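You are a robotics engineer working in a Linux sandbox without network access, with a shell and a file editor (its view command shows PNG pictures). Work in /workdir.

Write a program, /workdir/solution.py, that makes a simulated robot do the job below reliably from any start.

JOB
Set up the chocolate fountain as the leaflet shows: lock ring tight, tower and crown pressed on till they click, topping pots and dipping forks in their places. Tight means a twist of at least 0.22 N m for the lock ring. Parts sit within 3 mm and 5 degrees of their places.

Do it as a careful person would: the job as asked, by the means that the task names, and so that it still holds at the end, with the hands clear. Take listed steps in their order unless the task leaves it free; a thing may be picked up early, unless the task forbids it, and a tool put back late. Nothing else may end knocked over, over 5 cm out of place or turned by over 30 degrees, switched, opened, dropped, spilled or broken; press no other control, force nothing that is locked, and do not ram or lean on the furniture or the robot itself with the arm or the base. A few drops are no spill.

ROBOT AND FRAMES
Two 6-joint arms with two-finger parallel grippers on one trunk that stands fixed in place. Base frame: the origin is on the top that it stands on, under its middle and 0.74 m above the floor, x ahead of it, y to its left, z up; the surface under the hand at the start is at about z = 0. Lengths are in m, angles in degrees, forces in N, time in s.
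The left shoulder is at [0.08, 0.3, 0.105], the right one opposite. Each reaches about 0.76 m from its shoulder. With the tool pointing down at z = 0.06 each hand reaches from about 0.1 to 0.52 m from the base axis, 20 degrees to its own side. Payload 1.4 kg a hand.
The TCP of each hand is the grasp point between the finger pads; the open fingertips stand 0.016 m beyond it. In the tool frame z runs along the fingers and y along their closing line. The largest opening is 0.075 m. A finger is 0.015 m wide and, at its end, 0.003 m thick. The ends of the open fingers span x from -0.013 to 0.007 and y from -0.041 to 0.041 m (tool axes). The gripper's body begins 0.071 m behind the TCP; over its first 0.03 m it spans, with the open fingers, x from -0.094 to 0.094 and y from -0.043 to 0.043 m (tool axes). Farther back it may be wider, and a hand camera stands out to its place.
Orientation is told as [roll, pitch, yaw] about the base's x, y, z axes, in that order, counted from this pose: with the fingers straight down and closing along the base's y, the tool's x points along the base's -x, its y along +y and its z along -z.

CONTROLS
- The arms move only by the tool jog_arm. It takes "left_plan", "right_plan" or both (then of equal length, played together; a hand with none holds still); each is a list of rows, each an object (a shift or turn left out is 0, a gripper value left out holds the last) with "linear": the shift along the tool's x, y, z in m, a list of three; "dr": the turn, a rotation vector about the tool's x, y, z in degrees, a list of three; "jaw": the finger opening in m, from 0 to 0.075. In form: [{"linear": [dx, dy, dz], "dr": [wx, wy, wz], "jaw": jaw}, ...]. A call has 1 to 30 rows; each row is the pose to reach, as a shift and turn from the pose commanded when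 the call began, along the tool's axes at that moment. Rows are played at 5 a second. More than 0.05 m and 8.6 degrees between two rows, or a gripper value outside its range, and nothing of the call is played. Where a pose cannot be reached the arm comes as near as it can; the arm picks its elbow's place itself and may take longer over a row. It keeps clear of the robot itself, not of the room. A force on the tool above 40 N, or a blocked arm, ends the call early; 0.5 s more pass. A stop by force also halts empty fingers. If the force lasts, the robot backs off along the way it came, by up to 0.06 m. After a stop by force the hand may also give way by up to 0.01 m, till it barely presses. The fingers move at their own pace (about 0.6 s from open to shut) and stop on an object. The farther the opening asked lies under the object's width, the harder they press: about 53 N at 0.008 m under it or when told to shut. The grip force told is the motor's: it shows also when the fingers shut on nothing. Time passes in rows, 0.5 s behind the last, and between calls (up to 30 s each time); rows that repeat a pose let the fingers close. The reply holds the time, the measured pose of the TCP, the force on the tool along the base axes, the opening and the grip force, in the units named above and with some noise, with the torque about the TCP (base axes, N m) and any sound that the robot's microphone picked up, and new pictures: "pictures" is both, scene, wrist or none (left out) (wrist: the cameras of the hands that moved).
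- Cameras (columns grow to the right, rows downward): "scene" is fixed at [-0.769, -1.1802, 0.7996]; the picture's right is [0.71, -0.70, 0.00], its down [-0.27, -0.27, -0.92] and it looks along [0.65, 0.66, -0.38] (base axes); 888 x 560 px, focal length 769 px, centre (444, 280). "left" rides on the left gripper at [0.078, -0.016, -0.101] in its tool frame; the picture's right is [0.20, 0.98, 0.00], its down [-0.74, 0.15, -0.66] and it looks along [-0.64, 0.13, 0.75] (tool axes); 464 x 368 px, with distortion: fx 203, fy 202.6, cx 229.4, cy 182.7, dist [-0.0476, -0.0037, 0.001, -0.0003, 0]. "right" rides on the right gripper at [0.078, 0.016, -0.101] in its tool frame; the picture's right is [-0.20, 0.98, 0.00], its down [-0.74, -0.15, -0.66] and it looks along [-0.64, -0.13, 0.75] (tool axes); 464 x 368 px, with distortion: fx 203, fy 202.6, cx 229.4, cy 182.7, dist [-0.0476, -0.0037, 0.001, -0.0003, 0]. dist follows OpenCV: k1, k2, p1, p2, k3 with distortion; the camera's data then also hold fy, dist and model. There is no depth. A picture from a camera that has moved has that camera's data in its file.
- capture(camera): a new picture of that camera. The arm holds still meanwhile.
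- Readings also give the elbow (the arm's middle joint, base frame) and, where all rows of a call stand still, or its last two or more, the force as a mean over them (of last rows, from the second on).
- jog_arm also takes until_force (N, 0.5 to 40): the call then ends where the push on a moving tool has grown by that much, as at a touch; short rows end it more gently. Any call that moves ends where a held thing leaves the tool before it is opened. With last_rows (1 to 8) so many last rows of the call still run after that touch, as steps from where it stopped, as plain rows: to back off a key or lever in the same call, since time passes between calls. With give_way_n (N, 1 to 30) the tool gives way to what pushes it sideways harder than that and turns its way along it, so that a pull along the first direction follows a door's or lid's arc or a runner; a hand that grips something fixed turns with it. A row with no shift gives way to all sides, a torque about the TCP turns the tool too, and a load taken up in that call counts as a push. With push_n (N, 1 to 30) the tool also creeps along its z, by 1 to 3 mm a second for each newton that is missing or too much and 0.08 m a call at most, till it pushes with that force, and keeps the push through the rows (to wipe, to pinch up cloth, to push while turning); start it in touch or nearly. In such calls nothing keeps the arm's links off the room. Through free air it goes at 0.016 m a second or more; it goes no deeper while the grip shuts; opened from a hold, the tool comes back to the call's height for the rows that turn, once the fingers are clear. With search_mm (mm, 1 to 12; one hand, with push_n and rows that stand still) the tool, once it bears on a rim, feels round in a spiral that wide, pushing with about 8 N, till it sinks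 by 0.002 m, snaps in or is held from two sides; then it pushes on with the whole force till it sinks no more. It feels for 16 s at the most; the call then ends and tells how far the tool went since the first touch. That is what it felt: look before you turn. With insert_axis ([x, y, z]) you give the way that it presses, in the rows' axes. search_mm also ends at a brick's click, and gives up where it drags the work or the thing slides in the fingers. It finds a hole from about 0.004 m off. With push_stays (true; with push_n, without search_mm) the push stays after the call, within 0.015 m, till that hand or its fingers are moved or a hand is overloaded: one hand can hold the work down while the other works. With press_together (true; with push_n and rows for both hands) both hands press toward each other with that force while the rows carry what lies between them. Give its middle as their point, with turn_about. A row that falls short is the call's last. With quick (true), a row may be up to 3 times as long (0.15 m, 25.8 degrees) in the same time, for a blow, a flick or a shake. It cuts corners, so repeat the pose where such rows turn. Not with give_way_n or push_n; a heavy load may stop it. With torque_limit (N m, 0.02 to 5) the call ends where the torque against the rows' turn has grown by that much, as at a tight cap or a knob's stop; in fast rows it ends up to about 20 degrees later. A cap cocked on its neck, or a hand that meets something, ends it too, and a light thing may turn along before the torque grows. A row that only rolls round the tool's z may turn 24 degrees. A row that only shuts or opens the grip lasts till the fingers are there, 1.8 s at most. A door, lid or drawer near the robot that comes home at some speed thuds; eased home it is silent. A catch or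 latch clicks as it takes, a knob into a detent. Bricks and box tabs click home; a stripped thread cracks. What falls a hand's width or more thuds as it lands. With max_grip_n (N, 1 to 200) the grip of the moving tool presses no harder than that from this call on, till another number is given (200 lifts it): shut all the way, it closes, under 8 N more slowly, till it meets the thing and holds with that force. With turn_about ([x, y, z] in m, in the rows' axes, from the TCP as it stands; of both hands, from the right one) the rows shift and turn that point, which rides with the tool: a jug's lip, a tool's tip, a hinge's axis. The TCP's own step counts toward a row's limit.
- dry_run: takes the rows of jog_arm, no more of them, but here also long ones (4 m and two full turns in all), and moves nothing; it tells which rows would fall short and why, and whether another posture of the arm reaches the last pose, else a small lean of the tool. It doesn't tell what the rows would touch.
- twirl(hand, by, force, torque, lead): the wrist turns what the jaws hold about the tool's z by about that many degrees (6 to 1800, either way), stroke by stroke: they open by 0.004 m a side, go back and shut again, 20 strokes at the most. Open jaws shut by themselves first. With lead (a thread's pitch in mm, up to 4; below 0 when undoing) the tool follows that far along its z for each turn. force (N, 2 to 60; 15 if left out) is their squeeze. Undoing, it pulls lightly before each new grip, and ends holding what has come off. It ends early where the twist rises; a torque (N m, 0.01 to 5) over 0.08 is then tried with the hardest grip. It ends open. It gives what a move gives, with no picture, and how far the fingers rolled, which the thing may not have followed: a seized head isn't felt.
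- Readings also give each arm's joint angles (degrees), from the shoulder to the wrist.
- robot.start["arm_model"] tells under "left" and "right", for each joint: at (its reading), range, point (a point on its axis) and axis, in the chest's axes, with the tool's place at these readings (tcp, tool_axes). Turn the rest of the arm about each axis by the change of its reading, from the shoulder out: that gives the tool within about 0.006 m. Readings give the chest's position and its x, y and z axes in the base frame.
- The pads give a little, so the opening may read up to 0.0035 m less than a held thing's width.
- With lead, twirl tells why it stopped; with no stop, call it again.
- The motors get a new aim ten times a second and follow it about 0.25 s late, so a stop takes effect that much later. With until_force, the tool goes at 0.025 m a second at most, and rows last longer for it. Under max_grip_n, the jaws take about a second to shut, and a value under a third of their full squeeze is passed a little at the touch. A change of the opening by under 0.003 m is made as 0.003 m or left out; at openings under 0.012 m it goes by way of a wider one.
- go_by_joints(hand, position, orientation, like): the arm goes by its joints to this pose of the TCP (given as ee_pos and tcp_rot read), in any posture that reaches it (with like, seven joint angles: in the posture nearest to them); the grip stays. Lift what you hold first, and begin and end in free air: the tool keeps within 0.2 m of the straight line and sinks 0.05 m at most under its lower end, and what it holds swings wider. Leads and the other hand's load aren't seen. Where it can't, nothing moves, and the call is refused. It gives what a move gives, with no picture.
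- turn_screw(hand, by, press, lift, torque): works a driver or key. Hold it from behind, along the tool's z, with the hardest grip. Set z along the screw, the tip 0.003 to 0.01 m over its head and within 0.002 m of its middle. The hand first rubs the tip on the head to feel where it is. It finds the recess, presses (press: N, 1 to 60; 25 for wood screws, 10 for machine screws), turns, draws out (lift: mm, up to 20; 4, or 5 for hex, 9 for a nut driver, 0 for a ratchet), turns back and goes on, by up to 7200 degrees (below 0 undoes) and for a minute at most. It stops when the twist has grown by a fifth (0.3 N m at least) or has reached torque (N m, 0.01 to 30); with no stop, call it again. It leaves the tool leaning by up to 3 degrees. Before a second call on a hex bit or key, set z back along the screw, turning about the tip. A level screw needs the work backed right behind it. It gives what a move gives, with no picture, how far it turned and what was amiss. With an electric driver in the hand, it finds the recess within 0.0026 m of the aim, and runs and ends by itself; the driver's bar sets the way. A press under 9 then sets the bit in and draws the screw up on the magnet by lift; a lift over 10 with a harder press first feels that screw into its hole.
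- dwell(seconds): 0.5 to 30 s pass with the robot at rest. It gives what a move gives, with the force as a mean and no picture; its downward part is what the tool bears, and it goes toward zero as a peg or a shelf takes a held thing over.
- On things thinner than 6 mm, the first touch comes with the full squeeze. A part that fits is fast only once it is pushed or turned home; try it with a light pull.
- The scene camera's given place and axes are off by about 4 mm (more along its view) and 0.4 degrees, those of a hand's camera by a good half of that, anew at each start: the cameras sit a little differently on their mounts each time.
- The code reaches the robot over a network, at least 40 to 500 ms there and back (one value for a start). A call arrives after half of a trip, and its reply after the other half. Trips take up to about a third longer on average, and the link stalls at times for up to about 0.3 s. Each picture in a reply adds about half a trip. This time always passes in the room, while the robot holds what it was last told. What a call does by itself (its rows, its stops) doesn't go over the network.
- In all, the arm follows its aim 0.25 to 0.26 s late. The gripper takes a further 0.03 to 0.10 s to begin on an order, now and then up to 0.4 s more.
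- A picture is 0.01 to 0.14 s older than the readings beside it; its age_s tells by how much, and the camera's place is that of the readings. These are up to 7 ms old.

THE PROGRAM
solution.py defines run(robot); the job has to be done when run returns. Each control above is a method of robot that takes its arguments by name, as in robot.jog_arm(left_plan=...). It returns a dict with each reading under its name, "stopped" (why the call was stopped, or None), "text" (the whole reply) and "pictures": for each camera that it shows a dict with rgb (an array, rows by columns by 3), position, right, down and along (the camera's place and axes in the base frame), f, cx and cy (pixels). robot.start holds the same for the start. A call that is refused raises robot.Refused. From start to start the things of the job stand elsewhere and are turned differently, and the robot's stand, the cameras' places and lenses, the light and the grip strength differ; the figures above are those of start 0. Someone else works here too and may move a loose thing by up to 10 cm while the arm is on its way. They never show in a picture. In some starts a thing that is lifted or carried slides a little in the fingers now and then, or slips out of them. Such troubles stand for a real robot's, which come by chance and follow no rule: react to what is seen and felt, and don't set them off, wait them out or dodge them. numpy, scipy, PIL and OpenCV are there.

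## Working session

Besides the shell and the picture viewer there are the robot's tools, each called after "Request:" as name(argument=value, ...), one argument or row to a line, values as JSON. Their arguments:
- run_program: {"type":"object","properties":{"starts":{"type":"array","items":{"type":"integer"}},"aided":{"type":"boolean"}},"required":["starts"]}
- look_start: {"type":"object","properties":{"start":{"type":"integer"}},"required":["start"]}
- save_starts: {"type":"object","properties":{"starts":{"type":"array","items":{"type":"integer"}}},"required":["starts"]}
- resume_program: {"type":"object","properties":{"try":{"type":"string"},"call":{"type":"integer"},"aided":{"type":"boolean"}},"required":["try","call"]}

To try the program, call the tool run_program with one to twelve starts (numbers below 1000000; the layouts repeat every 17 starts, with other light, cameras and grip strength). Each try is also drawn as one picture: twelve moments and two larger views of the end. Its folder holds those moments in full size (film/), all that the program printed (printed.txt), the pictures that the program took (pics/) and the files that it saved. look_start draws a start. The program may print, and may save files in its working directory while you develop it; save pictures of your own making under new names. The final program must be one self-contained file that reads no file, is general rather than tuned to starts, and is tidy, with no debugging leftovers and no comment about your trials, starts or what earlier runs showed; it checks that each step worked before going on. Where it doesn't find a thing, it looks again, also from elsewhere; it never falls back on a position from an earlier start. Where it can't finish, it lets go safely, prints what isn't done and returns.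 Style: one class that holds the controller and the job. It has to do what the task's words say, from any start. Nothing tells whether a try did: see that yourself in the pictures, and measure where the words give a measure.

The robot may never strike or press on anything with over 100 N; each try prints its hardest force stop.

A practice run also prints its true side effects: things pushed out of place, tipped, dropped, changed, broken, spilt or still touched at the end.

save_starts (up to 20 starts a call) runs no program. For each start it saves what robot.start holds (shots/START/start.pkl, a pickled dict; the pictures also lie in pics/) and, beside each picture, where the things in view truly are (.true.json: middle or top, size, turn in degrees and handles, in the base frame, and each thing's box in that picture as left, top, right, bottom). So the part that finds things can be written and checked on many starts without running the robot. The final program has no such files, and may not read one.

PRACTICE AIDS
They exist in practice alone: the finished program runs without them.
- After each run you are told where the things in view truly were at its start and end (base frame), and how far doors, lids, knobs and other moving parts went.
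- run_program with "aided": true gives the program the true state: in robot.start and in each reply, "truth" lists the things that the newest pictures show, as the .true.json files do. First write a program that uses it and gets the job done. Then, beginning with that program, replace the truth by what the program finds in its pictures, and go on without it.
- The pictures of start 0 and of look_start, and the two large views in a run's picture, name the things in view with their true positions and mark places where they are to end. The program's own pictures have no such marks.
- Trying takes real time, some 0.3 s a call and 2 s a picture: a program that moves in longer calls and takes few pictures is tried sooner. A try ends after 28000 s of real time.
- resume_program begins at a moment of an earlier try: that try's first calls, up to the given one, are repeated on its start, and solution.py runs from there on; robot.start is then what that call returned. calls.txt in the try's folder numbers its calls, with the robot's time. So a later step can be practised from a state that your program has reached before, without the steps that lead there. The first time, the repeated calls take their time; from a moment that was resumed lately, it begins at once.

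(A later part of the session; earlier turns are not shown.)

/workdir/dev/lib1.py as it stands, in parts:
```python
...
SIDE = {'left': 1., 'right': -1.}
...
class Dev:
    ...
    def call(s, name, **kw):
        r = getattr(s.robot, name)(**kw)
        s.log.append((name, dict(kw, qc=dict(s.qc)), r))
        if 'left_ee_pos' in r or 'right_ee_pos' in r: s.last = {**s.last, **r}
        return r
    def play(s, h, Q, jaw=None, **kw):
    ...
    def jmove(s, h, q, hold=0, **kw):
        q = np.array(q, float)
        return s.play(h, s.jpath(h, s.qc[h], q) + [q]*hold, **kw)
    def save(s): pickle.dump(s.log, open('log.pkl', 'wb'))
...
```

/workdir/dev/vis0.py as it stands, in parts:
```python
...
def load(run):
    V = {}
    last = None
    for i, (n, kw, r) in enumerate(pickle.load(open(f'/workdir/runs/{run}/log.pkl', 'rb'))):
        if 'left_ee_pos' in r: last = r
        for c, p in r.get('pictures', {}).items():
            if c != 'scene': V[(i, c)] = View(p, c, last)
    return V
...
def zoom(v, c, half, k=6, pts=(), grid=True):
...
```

View /workdir/v/a.png

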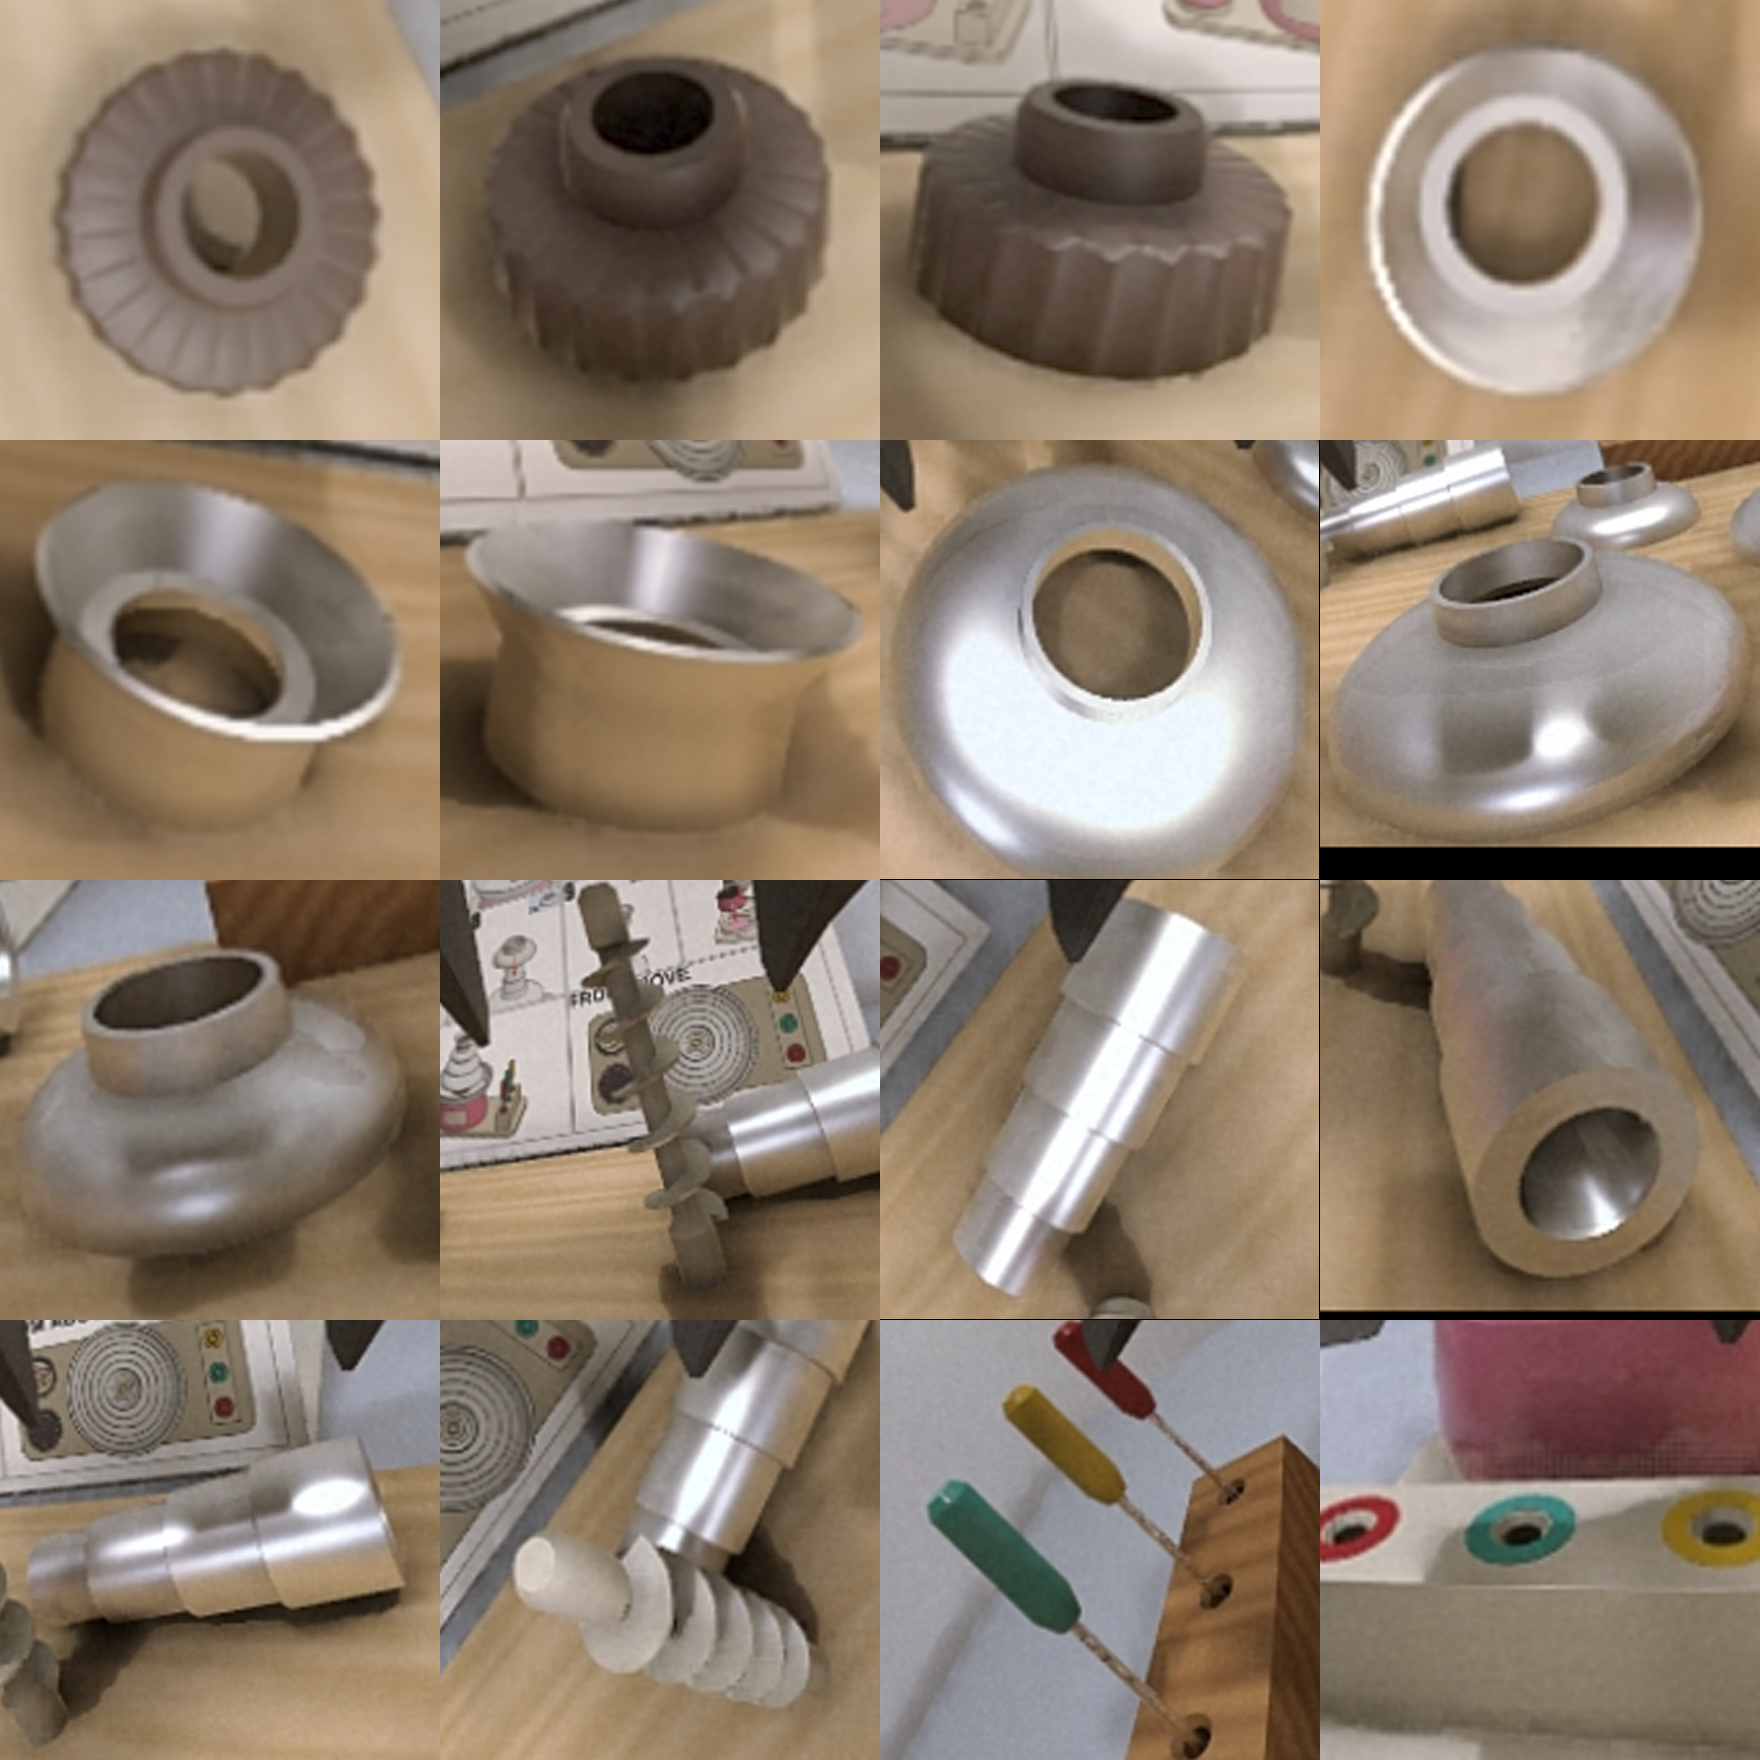

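```bash
cd /workdir; cat dev/lib1.py > solution.py; cat >> solution.py <<'EOF'
def run(robot):
    d = Dev(robot)
    for h in SIDE: d.jmove(h, [0, 0, 70, 60, 90, 0])
    for j in (0.075, 0.04, 0.0):
        for h in SIDE:
            d.play(h, [d.qc[h]]*5, jaw=j); d.call('capture', camera=h); print(len(d.log)-1, d.last[h+'_finger_gap'])
    for h in SIDE: d.play(h, [d.qc[h]]*5, jaw=.075)
    d.jmove('right', [60, -25, 100, 60, 90, 0])
    for roll in (0, 90, -90):
        d.jmove('left', [0, 0, 70, 70, 90, roll])
        if roll == 0: d.jmove('right', [75, -10, 85, 55, 90, 0])
        d.call('capture', camera='right'); d.call('capture', camera='scene')
    d.save()
EOF
```

```text
(no output)
```

Request:
run_program(
  starts=[3],
  aided=true,
)

```text
start 3: the program ran to its end; ended at 38 s after 27 calls; force stops 0; side effects: none; picture: runs/008_start3/film.png
truly, at the start (base frame, m): fountain base middle [0.235, 0.065, 0.06], turned 88.0 degrees; fountain basin middle [0.24, 0.342, 0.023], turned 86.0 degrees; auger middle [0.41, -0.105, 0.07], turned -90.0 degrees; large tier middle [0.295, -0.225, 0.023], turned -90.0 degrees; medium tier middle [0.34, -0.346, 0.022], turned -90.0 degrees; small tier middle [0.405, -0.267, 0.021], turned -90.0 degrees; pink topping pot middle [0.524, 0.323, 0.022], turned -146.0 degrees; white topping pot middle [0.43, 0.433, 0.024], turned 31.0 degrees; red dipping fork middle [0.482, -0.372, 0.066], turned -90.0 degrees; teal dipping fork middle [0.482, -0.288, 0.066], turned -90.0 degrees; yellow dipping fork middle [0.482, -0.33, 0.066], turned -90.0 degrees; lock ring middle [0.445, 0.097, 0.019], turned 105.0 degrees; fountain tower middle [0.465, 0.026, 0.029], turned 73.0 degrees; fountain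 crown middle [0.433, 0.211, 0.019], turned 170.0 degrees; fork holder middle [0.482, -0.33, 0.023], turned 0.0 degrees; pink t-shirt middle [0.316, -0.529, 0.032], its own corners (two of the hem, then the upper outer ends) [[0.32, -0.608, 0.001], [0.312, -0.536, 0.001], [0.414, -0.48, 0.001], [0.239, -0.584, 0.001]], the middle of its top edge [0.338, -0.445, 0.005], 20% lying open
truly, at the end (base frame, m): fountain base middle [0.235, 0.065, 0.06], turned 88.0 degrees; fountain basin middle [0.24, 0.342, 0.023], turned 86.0 degrees; auger middle [0.41, -0.105, 0.07], turned -90.0 degrees; large tier middle [0.295, -0.225, 0.023], turned -90.0 degrees; medium tier middle [0.34, -0.346, 0.022], turned -90.0 degrees; small tier middle [0.405, -0.267, 0.021], turned -90.0 degrees; pink topping pot middle [0.524, 0.323, 0.022], turned -146.0 degrees; white topping pot middle [0.43, 0.433, 0.024], turned 31.0 degrees; red dipping fork middle [0.482, -0.372, 0.066], turned -90.0 degrees; teal dipping fork middle [0.482, -0.288, 0.066], turned -90.0 degrees; yellow dipping fork middle [0.482, -0.33, 0.066], turned -90.0 degrees; lock ring middle [0.445, 0.097, 0.019], turned 105.0 degrees; fountain tower middle [0.465, 0.026, 0.029], turned 73.0 degrees; fountain crown middle [0.433, 0.211, 0.019], turned 170.0 degrees; fountain board middle [0.345, 0.03, 0.012], turned -90.0 degrees; red checked napkin middle [0.343, 0.563, 0.02], its own corners [[0.238, 0.586, 0.001], [0.293, 0.512, 0.001], [0.304, 0.483, 0.001], [0.455, 0.633, 0.001]], 26% lying open
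4 0.0749
6 0.0749
8 0.04
10 0.04
12 0.0
14 0.0
```

```bash
cd /workdir/dev; cat > t5.py <<'EOF'
from geo0 import *
W=load('008_start3'); print(W.keys())
def G(im,g=0.55): return (255*(im/255.)**g).astype(np.uint8)
for v in W.values(): v.rgb=G(v.rgb)
L=[v for k,v in W.items() if k[1]=='left' and k[0]>0]
save([zoom(v,(232,290),170,2.6)[:650] for v in L[:3]]+[zoom(W[6,'right'],(232,290),170,2.6)[:650]],2)
EOF
python3 t5.py
```

```text
dict_keys([(0, 'right'), (0, 'left'), (4, 'left'), (6, 'right'), (8, 'left'), (10, 'right'), (12, 'left'), (14, 'right'), (20, 'right'), (23, 'right'), (26, 'right')])
```

View /workdir/v/a.png

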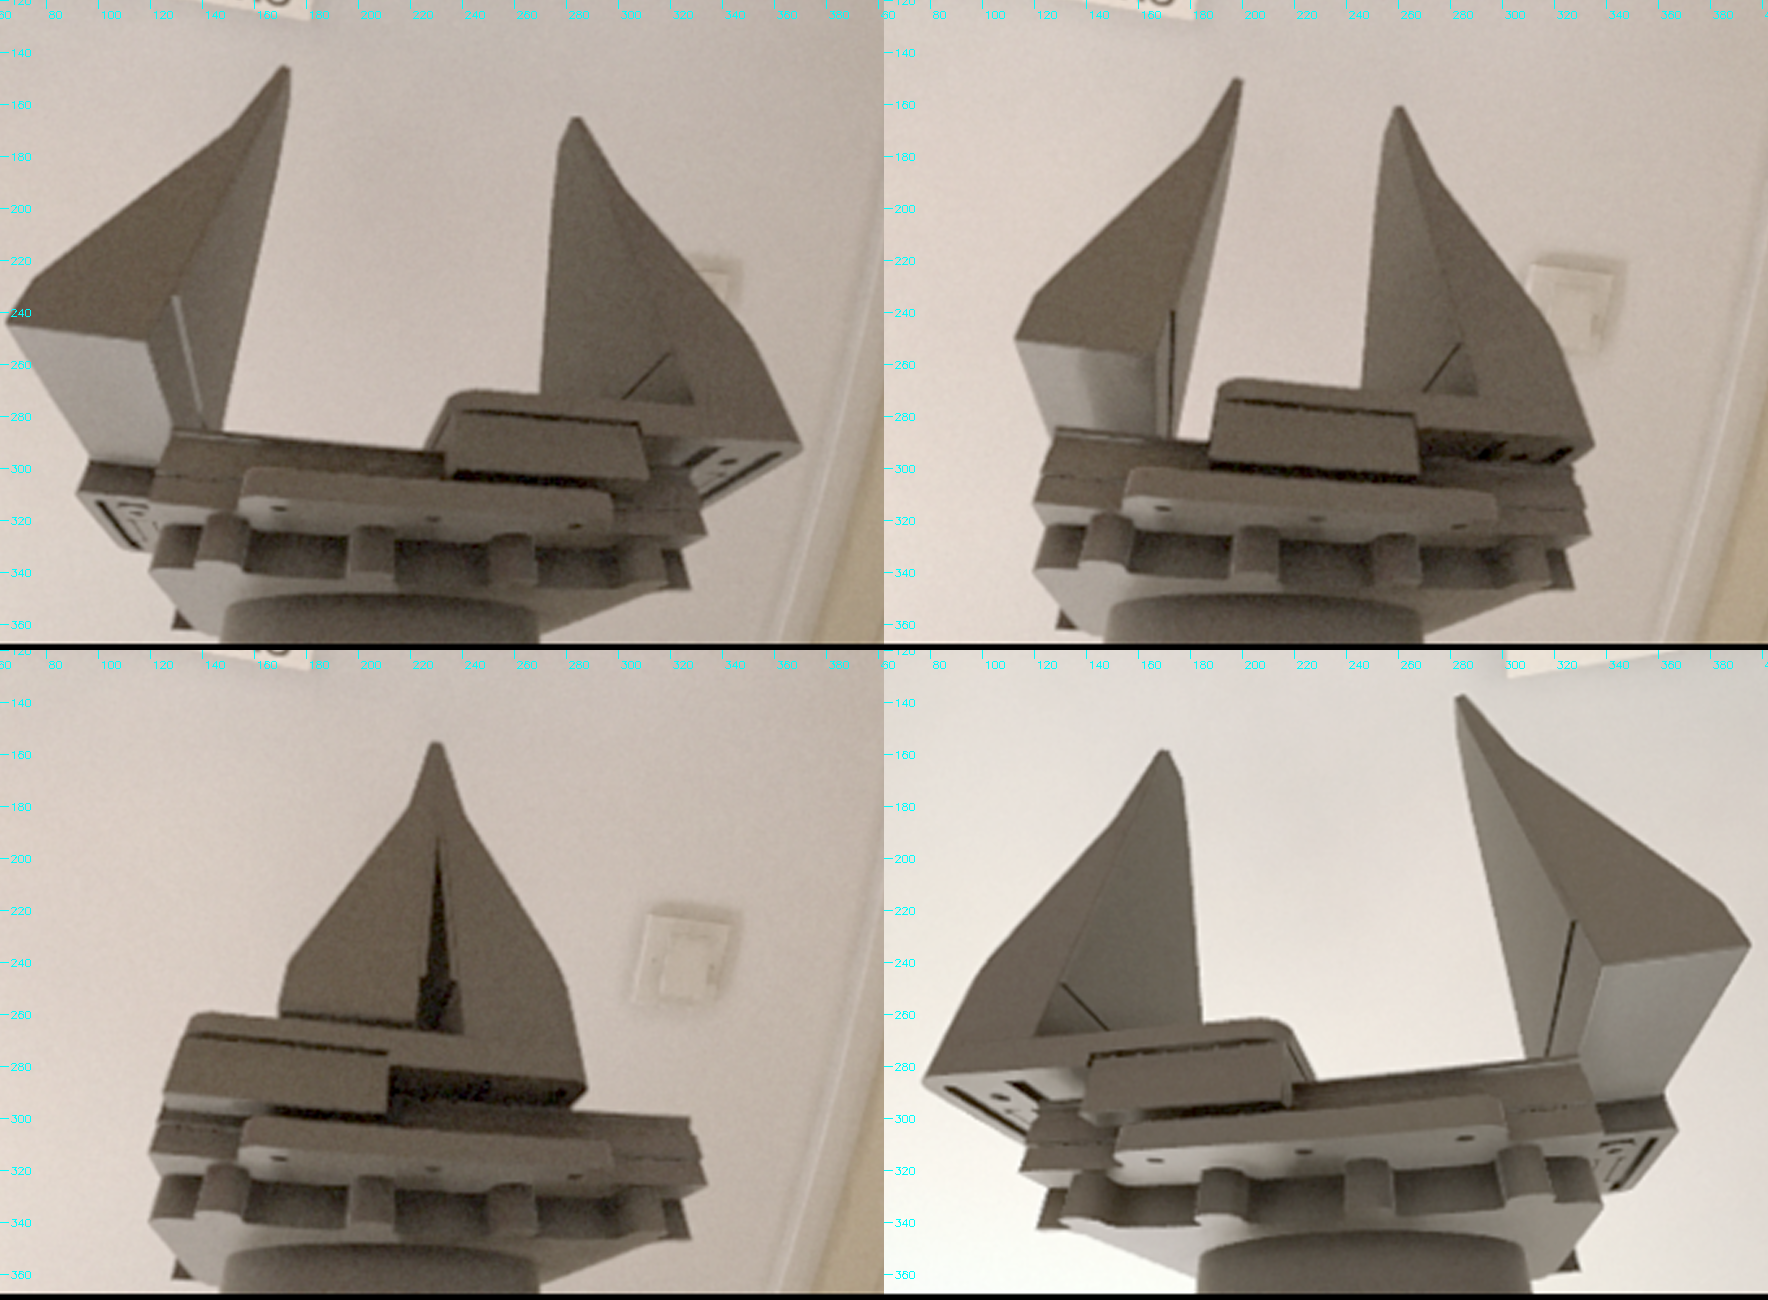

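```bash
cd /workdir; ls; ls dev runs; cat dev/lib1.py
```

```text
dev
pics
runs
shots
solution.py
start0
v
dev:
base0.pkl
base1.pkl
err.pkl
geo0.py
kin.py
lib0.py
lib1.py
sheet.py
t1.py
t2.py
t3.py
t4.py
t5.py
vis0.py

runs:
002_start0
003_start0
004_start0
005_start0
006_start0
007_start4
007_start8
008_start3
import numpy as np
from scipy.spatial.transform import Rotation as Rot
R0 = np.diag([-1., 1., -1.])
SIDE = {'left': 1., 'right': -1.}
def rpy2R(r): return Rot.from_euler('xyz', r, degrees=True).as_matrix() @ R0
def R2rpy(R): return Rot.from_matrix(R @ R0).as_euler('xyz', degrees=True)
def rx(a): c, s = np.cos(np.radians(a)), np.sin(np.radians(a)); return np.array([[1, 0, 0], [0, c, -s], [0, s, c]])
def ry(a): c, s = np.cos(np.radians(a)), np.sin(np.radians(a)); return np.array([[c, 0, s], [0, 1, 0], [-s, 0, c]])
def rz(a): c, s = np.cos(np.radians(a)), np.sin(np.radians(a)); return np.array([[c, -s, 0], [s, c, 0], [0, 0, 1]])
L1, L2, BEND, L3, L4, OFF = 0.264, 0.25224, 13.76, 0.074, 0.1664, 0.044
QLO = np.array([-148., -88, 2, -88, 2, -118]); QHI = np.array([173., 118, 175, 88, 178, 118])
def chain(h, q):
    s = SIDE[h]
    R = rz(-s*q[0]); p = np.array([0.06, 0.3*s, 0.105]) + R @ [0.02, 0, 0]; P = [p]
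    R = R @ ry(q[1]); p = p + R @ [0, 0, L1]; P.append(p)
    R = R @ ry(q[2]); p = p + R @ ry(-BEND) @ [0, 0, L2]; P.append(p)
    R = R @ ry(q[3]); p = p + R @ [0, 0, L3]; P.append(p)
    R = R @ rx(-s*(q[4]-90)) @ rz(-s*q[5]); p = p + R @ [OFF, 0, L4]; P.append(p)
    return P, R
def fk(h, q):
    P, R = chain(h, q); return P[-1], R
def ik(h, p, R):
    s = SIDE[h]
    w = p - R @ [OFF, 0, L4] - [0.06, 0.3*s, 0.105]
    a = np.degrees(np.arctan2(w[1], w[0]))
    M = rz(-a) @ R
    pitch = np.degrees(np.arctan2(M[0, 2], M[2, 2])) % 360
    side = np.degrees(np.arcsin(np.clip(-M[1, 2], -1, 1)))
    roll = np.degrees(np.arctan2(M[1, 0], M[1, 1]))
    r = np.hypot(w[0], w[1]) - 0.02 - L3*np.sin(np.radians(pitch)); z = w[2] - L3*np.cos(np.radians(pitch))
    c = (r*r+z*z-L1*L1-L2*L2)/(2*L1*L2)
    if abs(c) > 1: return None
    e = np.arccos(c)
    q2 = np.degrees(np.arctan2(r, z) - np.arctan2(L2*np.sin(e), L1+L2*np.cos(e)))
    q3 = np.degrees(e) + BEND
    return np.array([-s*a, q2, q3, pitch-q2-q3, 90-s*side, -s*roll])
def margin(h, p, R):
    q = ik(h, np.asarray(p, float), R)
    if q is None: return -99
    return min((q-QLO).min(), (QHI-q).min(), q[2]-BEND-15)
def getq(r, h): return np.delete(np.array(r[h+'_joint angles']), 2)
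import pickle, time, os
np.set_printoptions(precision=2, suppress=True, linewidth=220)
CAM_P = {'left': np.array([0.078, -0.016, -0.101]), 'right': np.array([0.078, 0.016, -0.101])}
def _cam(s):
    a = np.array([-0.6434, 0.13*s, 0.7544]); a /= np.linalg.norm(a)
    r = np.array([0.2023*s, 0.9793, 0.]); r -= a*(a@r); r /= np.linalg.norm(r)
    return np.column_stack([r, np.cross(a, r), a])
CAM_R = {'left': _cam(1), 'right': _cam(-1)}
def hand_points(h):
    P = []
    for t in np.linspace(0, 1, 5):
        for y in (-0.043, 0.043):
            P += [[0.007, y, 0.016-0.087*t], [-0.013-0.081*t, y, 0.016-0.087*t]]
    for x in (-0.094, -0.044, 0.007):
        for y in (-0.05, 0, 0.05): P += [[x, y, -0.071], [x, y, -0.10]]
    for d in np.vstack([np.eye(3), -np.eye(3)]):
        P += [CAM_P[h]+[0.008, 0, -0.008]+0.022*d, np.array([-0.044, 0, -0.166])+0.035*d, np.array([-0.09, 0, -0.19])+0.035*d]
    return np.array(P)
HP = {h: hand_points(h) for h in SIDE}
class Dev:
    def __init__(s, robot):
        s.robot = robot; s.last = robot.start; s.log = [('start', {}, robot.start)]
        s.qc = {h: ik(h, *s.meas(h)) for h in SIDE}
    def meas(s, h): return np.array(s.last[h+'_ee_pos']), rpy2R(s.last[h+'_tcp_rot'])
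    def qm(s, h): return ik(h, *s.meas(h))
    def call(s, name, **kw):
        r = getattr(s.robot, name)(**kw)
        s.log.append((name, dict(kw, qc=dict(s.qc)), r))
        if 'left_ee_pos' in r or 'right_ee_pos' in r: s.last = {**s.last, **r}
        return r
    def play(s, h, Q, jaw=None, **kw):
        while len(Q):
            part, Q = Q[:30], Q[30:]
            p0, R_0 = fk(h, s.qc[h]); rows = []
            for q in part:
                p, R = fk(h, q)
                row = {'linear': (R_0.T @ (p-p0)).tolist(), 'dr': Rot.from_matrix(R_0.T @ R).as_rotvec(degrees=True).tolist()}
                if jaw is not None: row['jaw'] = jaw
                rows.append(row)
            s.qc[h] = np.array(part[-1])
            k = dict(kw)
            if len(Q): k.pop('pictures', None)
            r = s.call('jog_arm', **{h+'_plan': rows}, **k)
            odd = [k for k in r if 'reach' in k or 'clear' in k]
            if odd or r['stopped']:
                print('!!', r['stopped'], [(k, r[k]) for k in odd]); s.qc[h] = s.qm(h); return r
        return r
    def jpath(s, h, q0, q1, step=0.04, astep=7.5):
        n = 1
        while True:
            Q = [q0+(q1-q0)*i/n for i in range(n+1)]; F = [fk(h, q) for q in Q]
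            if all(np.linalg.norm(a[0]-b[0]) < step and np.degrees(Rot.from_matrix(a[1].T@b[1]).magnitude()) < astep for a, b in zip(F, F[1:])): return Q[1:]
            n += 1
    def jmove(s, h, q, hold=0, **kw):
        q = np.array(q, float)
        return s.play(h, s.jpath(h, s.qc[h], q) + [q]*hold, **kw)
    def save(s): pickle.dump(s.log, open('log.pkl', 'wb'))
def truth(robot):
    return {t['name']: t for t in robot.start['truth']}
def seg(X,a,b):
    t=np.clip((X-a)@(b-a)/((b-a)@(b-a)),0,1); return np.linalg.norm(X-a-t[:,None]*(b-a),axis=1)
def clear(h, q, obst):
    P, R = chain(h, q); X = P[-1] + HP[h] @ R.T
    X = np.vstack([X, P[2]-[0,0,.04], P[3]-[0,0,.04]])
    c = X[:, 2].min() - 0.01
    cam = (P[-1] + R @ CAM_P[h])[None]; b0 = np.array([.06, .3*SIDE[h], 0]); b1 = b0+[0, 0, .1]
    c = min(c, seg(cam, b0, b1)[0]-.08, seg(cam, P[0], P[1])[0]-.06, seg(X[:38], b0, b1).min()-.07, seg(X[:38], P[0], P[1]).min()-.055, seg(X, np.array([.05, 0, 0]), np.array([-.12, 0, .55])).min()-.05)
    for (x, y, r, top) in obst:
        c = min(c, np.maximum(np.hypot(X[:, 0]-x, X[:, 1]-y)-r, X[:, 2]-top).min())
    c = min(c, np.maximum((0.545-X[:, 0])*0.87+X[:, 2]*0.5, abs(X[:,1]-.03)-.2).min())
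    return c
def plan_look(h, T, az, el, dist, obst, qref, pix=((0, -0.40), (0,-0.25), (.3,-.35),(-.3,-.35))):
    d = -np.array([np.cos(np.radians(el))*np.cos(np.radians(az)), np.cos(np.radians(el))*np.sin(np.radians(az)), np.sin(np.radians(el))])
    C = np.array(T) - d*dist; best = None
    for k,(u, v) in enumerate(pix):
        ray = CAM_R[h] @ [u, v, 1]; ray /= np.linalg.norm(ray)
        A = Rot.align_vectors([d], [ray])[0]
        for roll in range(0, 360, 10):
            R = (Rot.from_rotvec(d*np.radians(roll))*A).as_matrix(); p = C - R @ CAM_P[h]
            if margin(h, p, R) < 4: continue
            q = ik(h, p, R)
            if clear(h, q, obst) < 0.02: continue
            c = np.abs(q-qref).sum() + 30*k
            if best is None or c < best[0]: best = c, q
    return None if best is None else best[1]
HOME = np.array([0, 0, 70, 70, 90, 0.])
def safe_move(d, h, q, obst, **kw):
    ok = lambda a, b: min(clear(h, a+(b-a)*t, obst) for t in np.linspace(0, 1, 20)[1:]) > 0.012
    a = d.qc[h]
    if ok(a, q): return d.jmove(h, q, **kw)
    for up in (10, 20, 30):
        u = np.array([0, -up, 0, 0, 0, 0.])
        if ok(a, a+u) and ok(a+u, q+u) and ok(q+u, q):
            return d.play(h, d.jpath(h, a, a+u)+d.jpath(h, a+u, q+u)+d.jpath(h, q+u, q), **kw)
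    print('no path')
```

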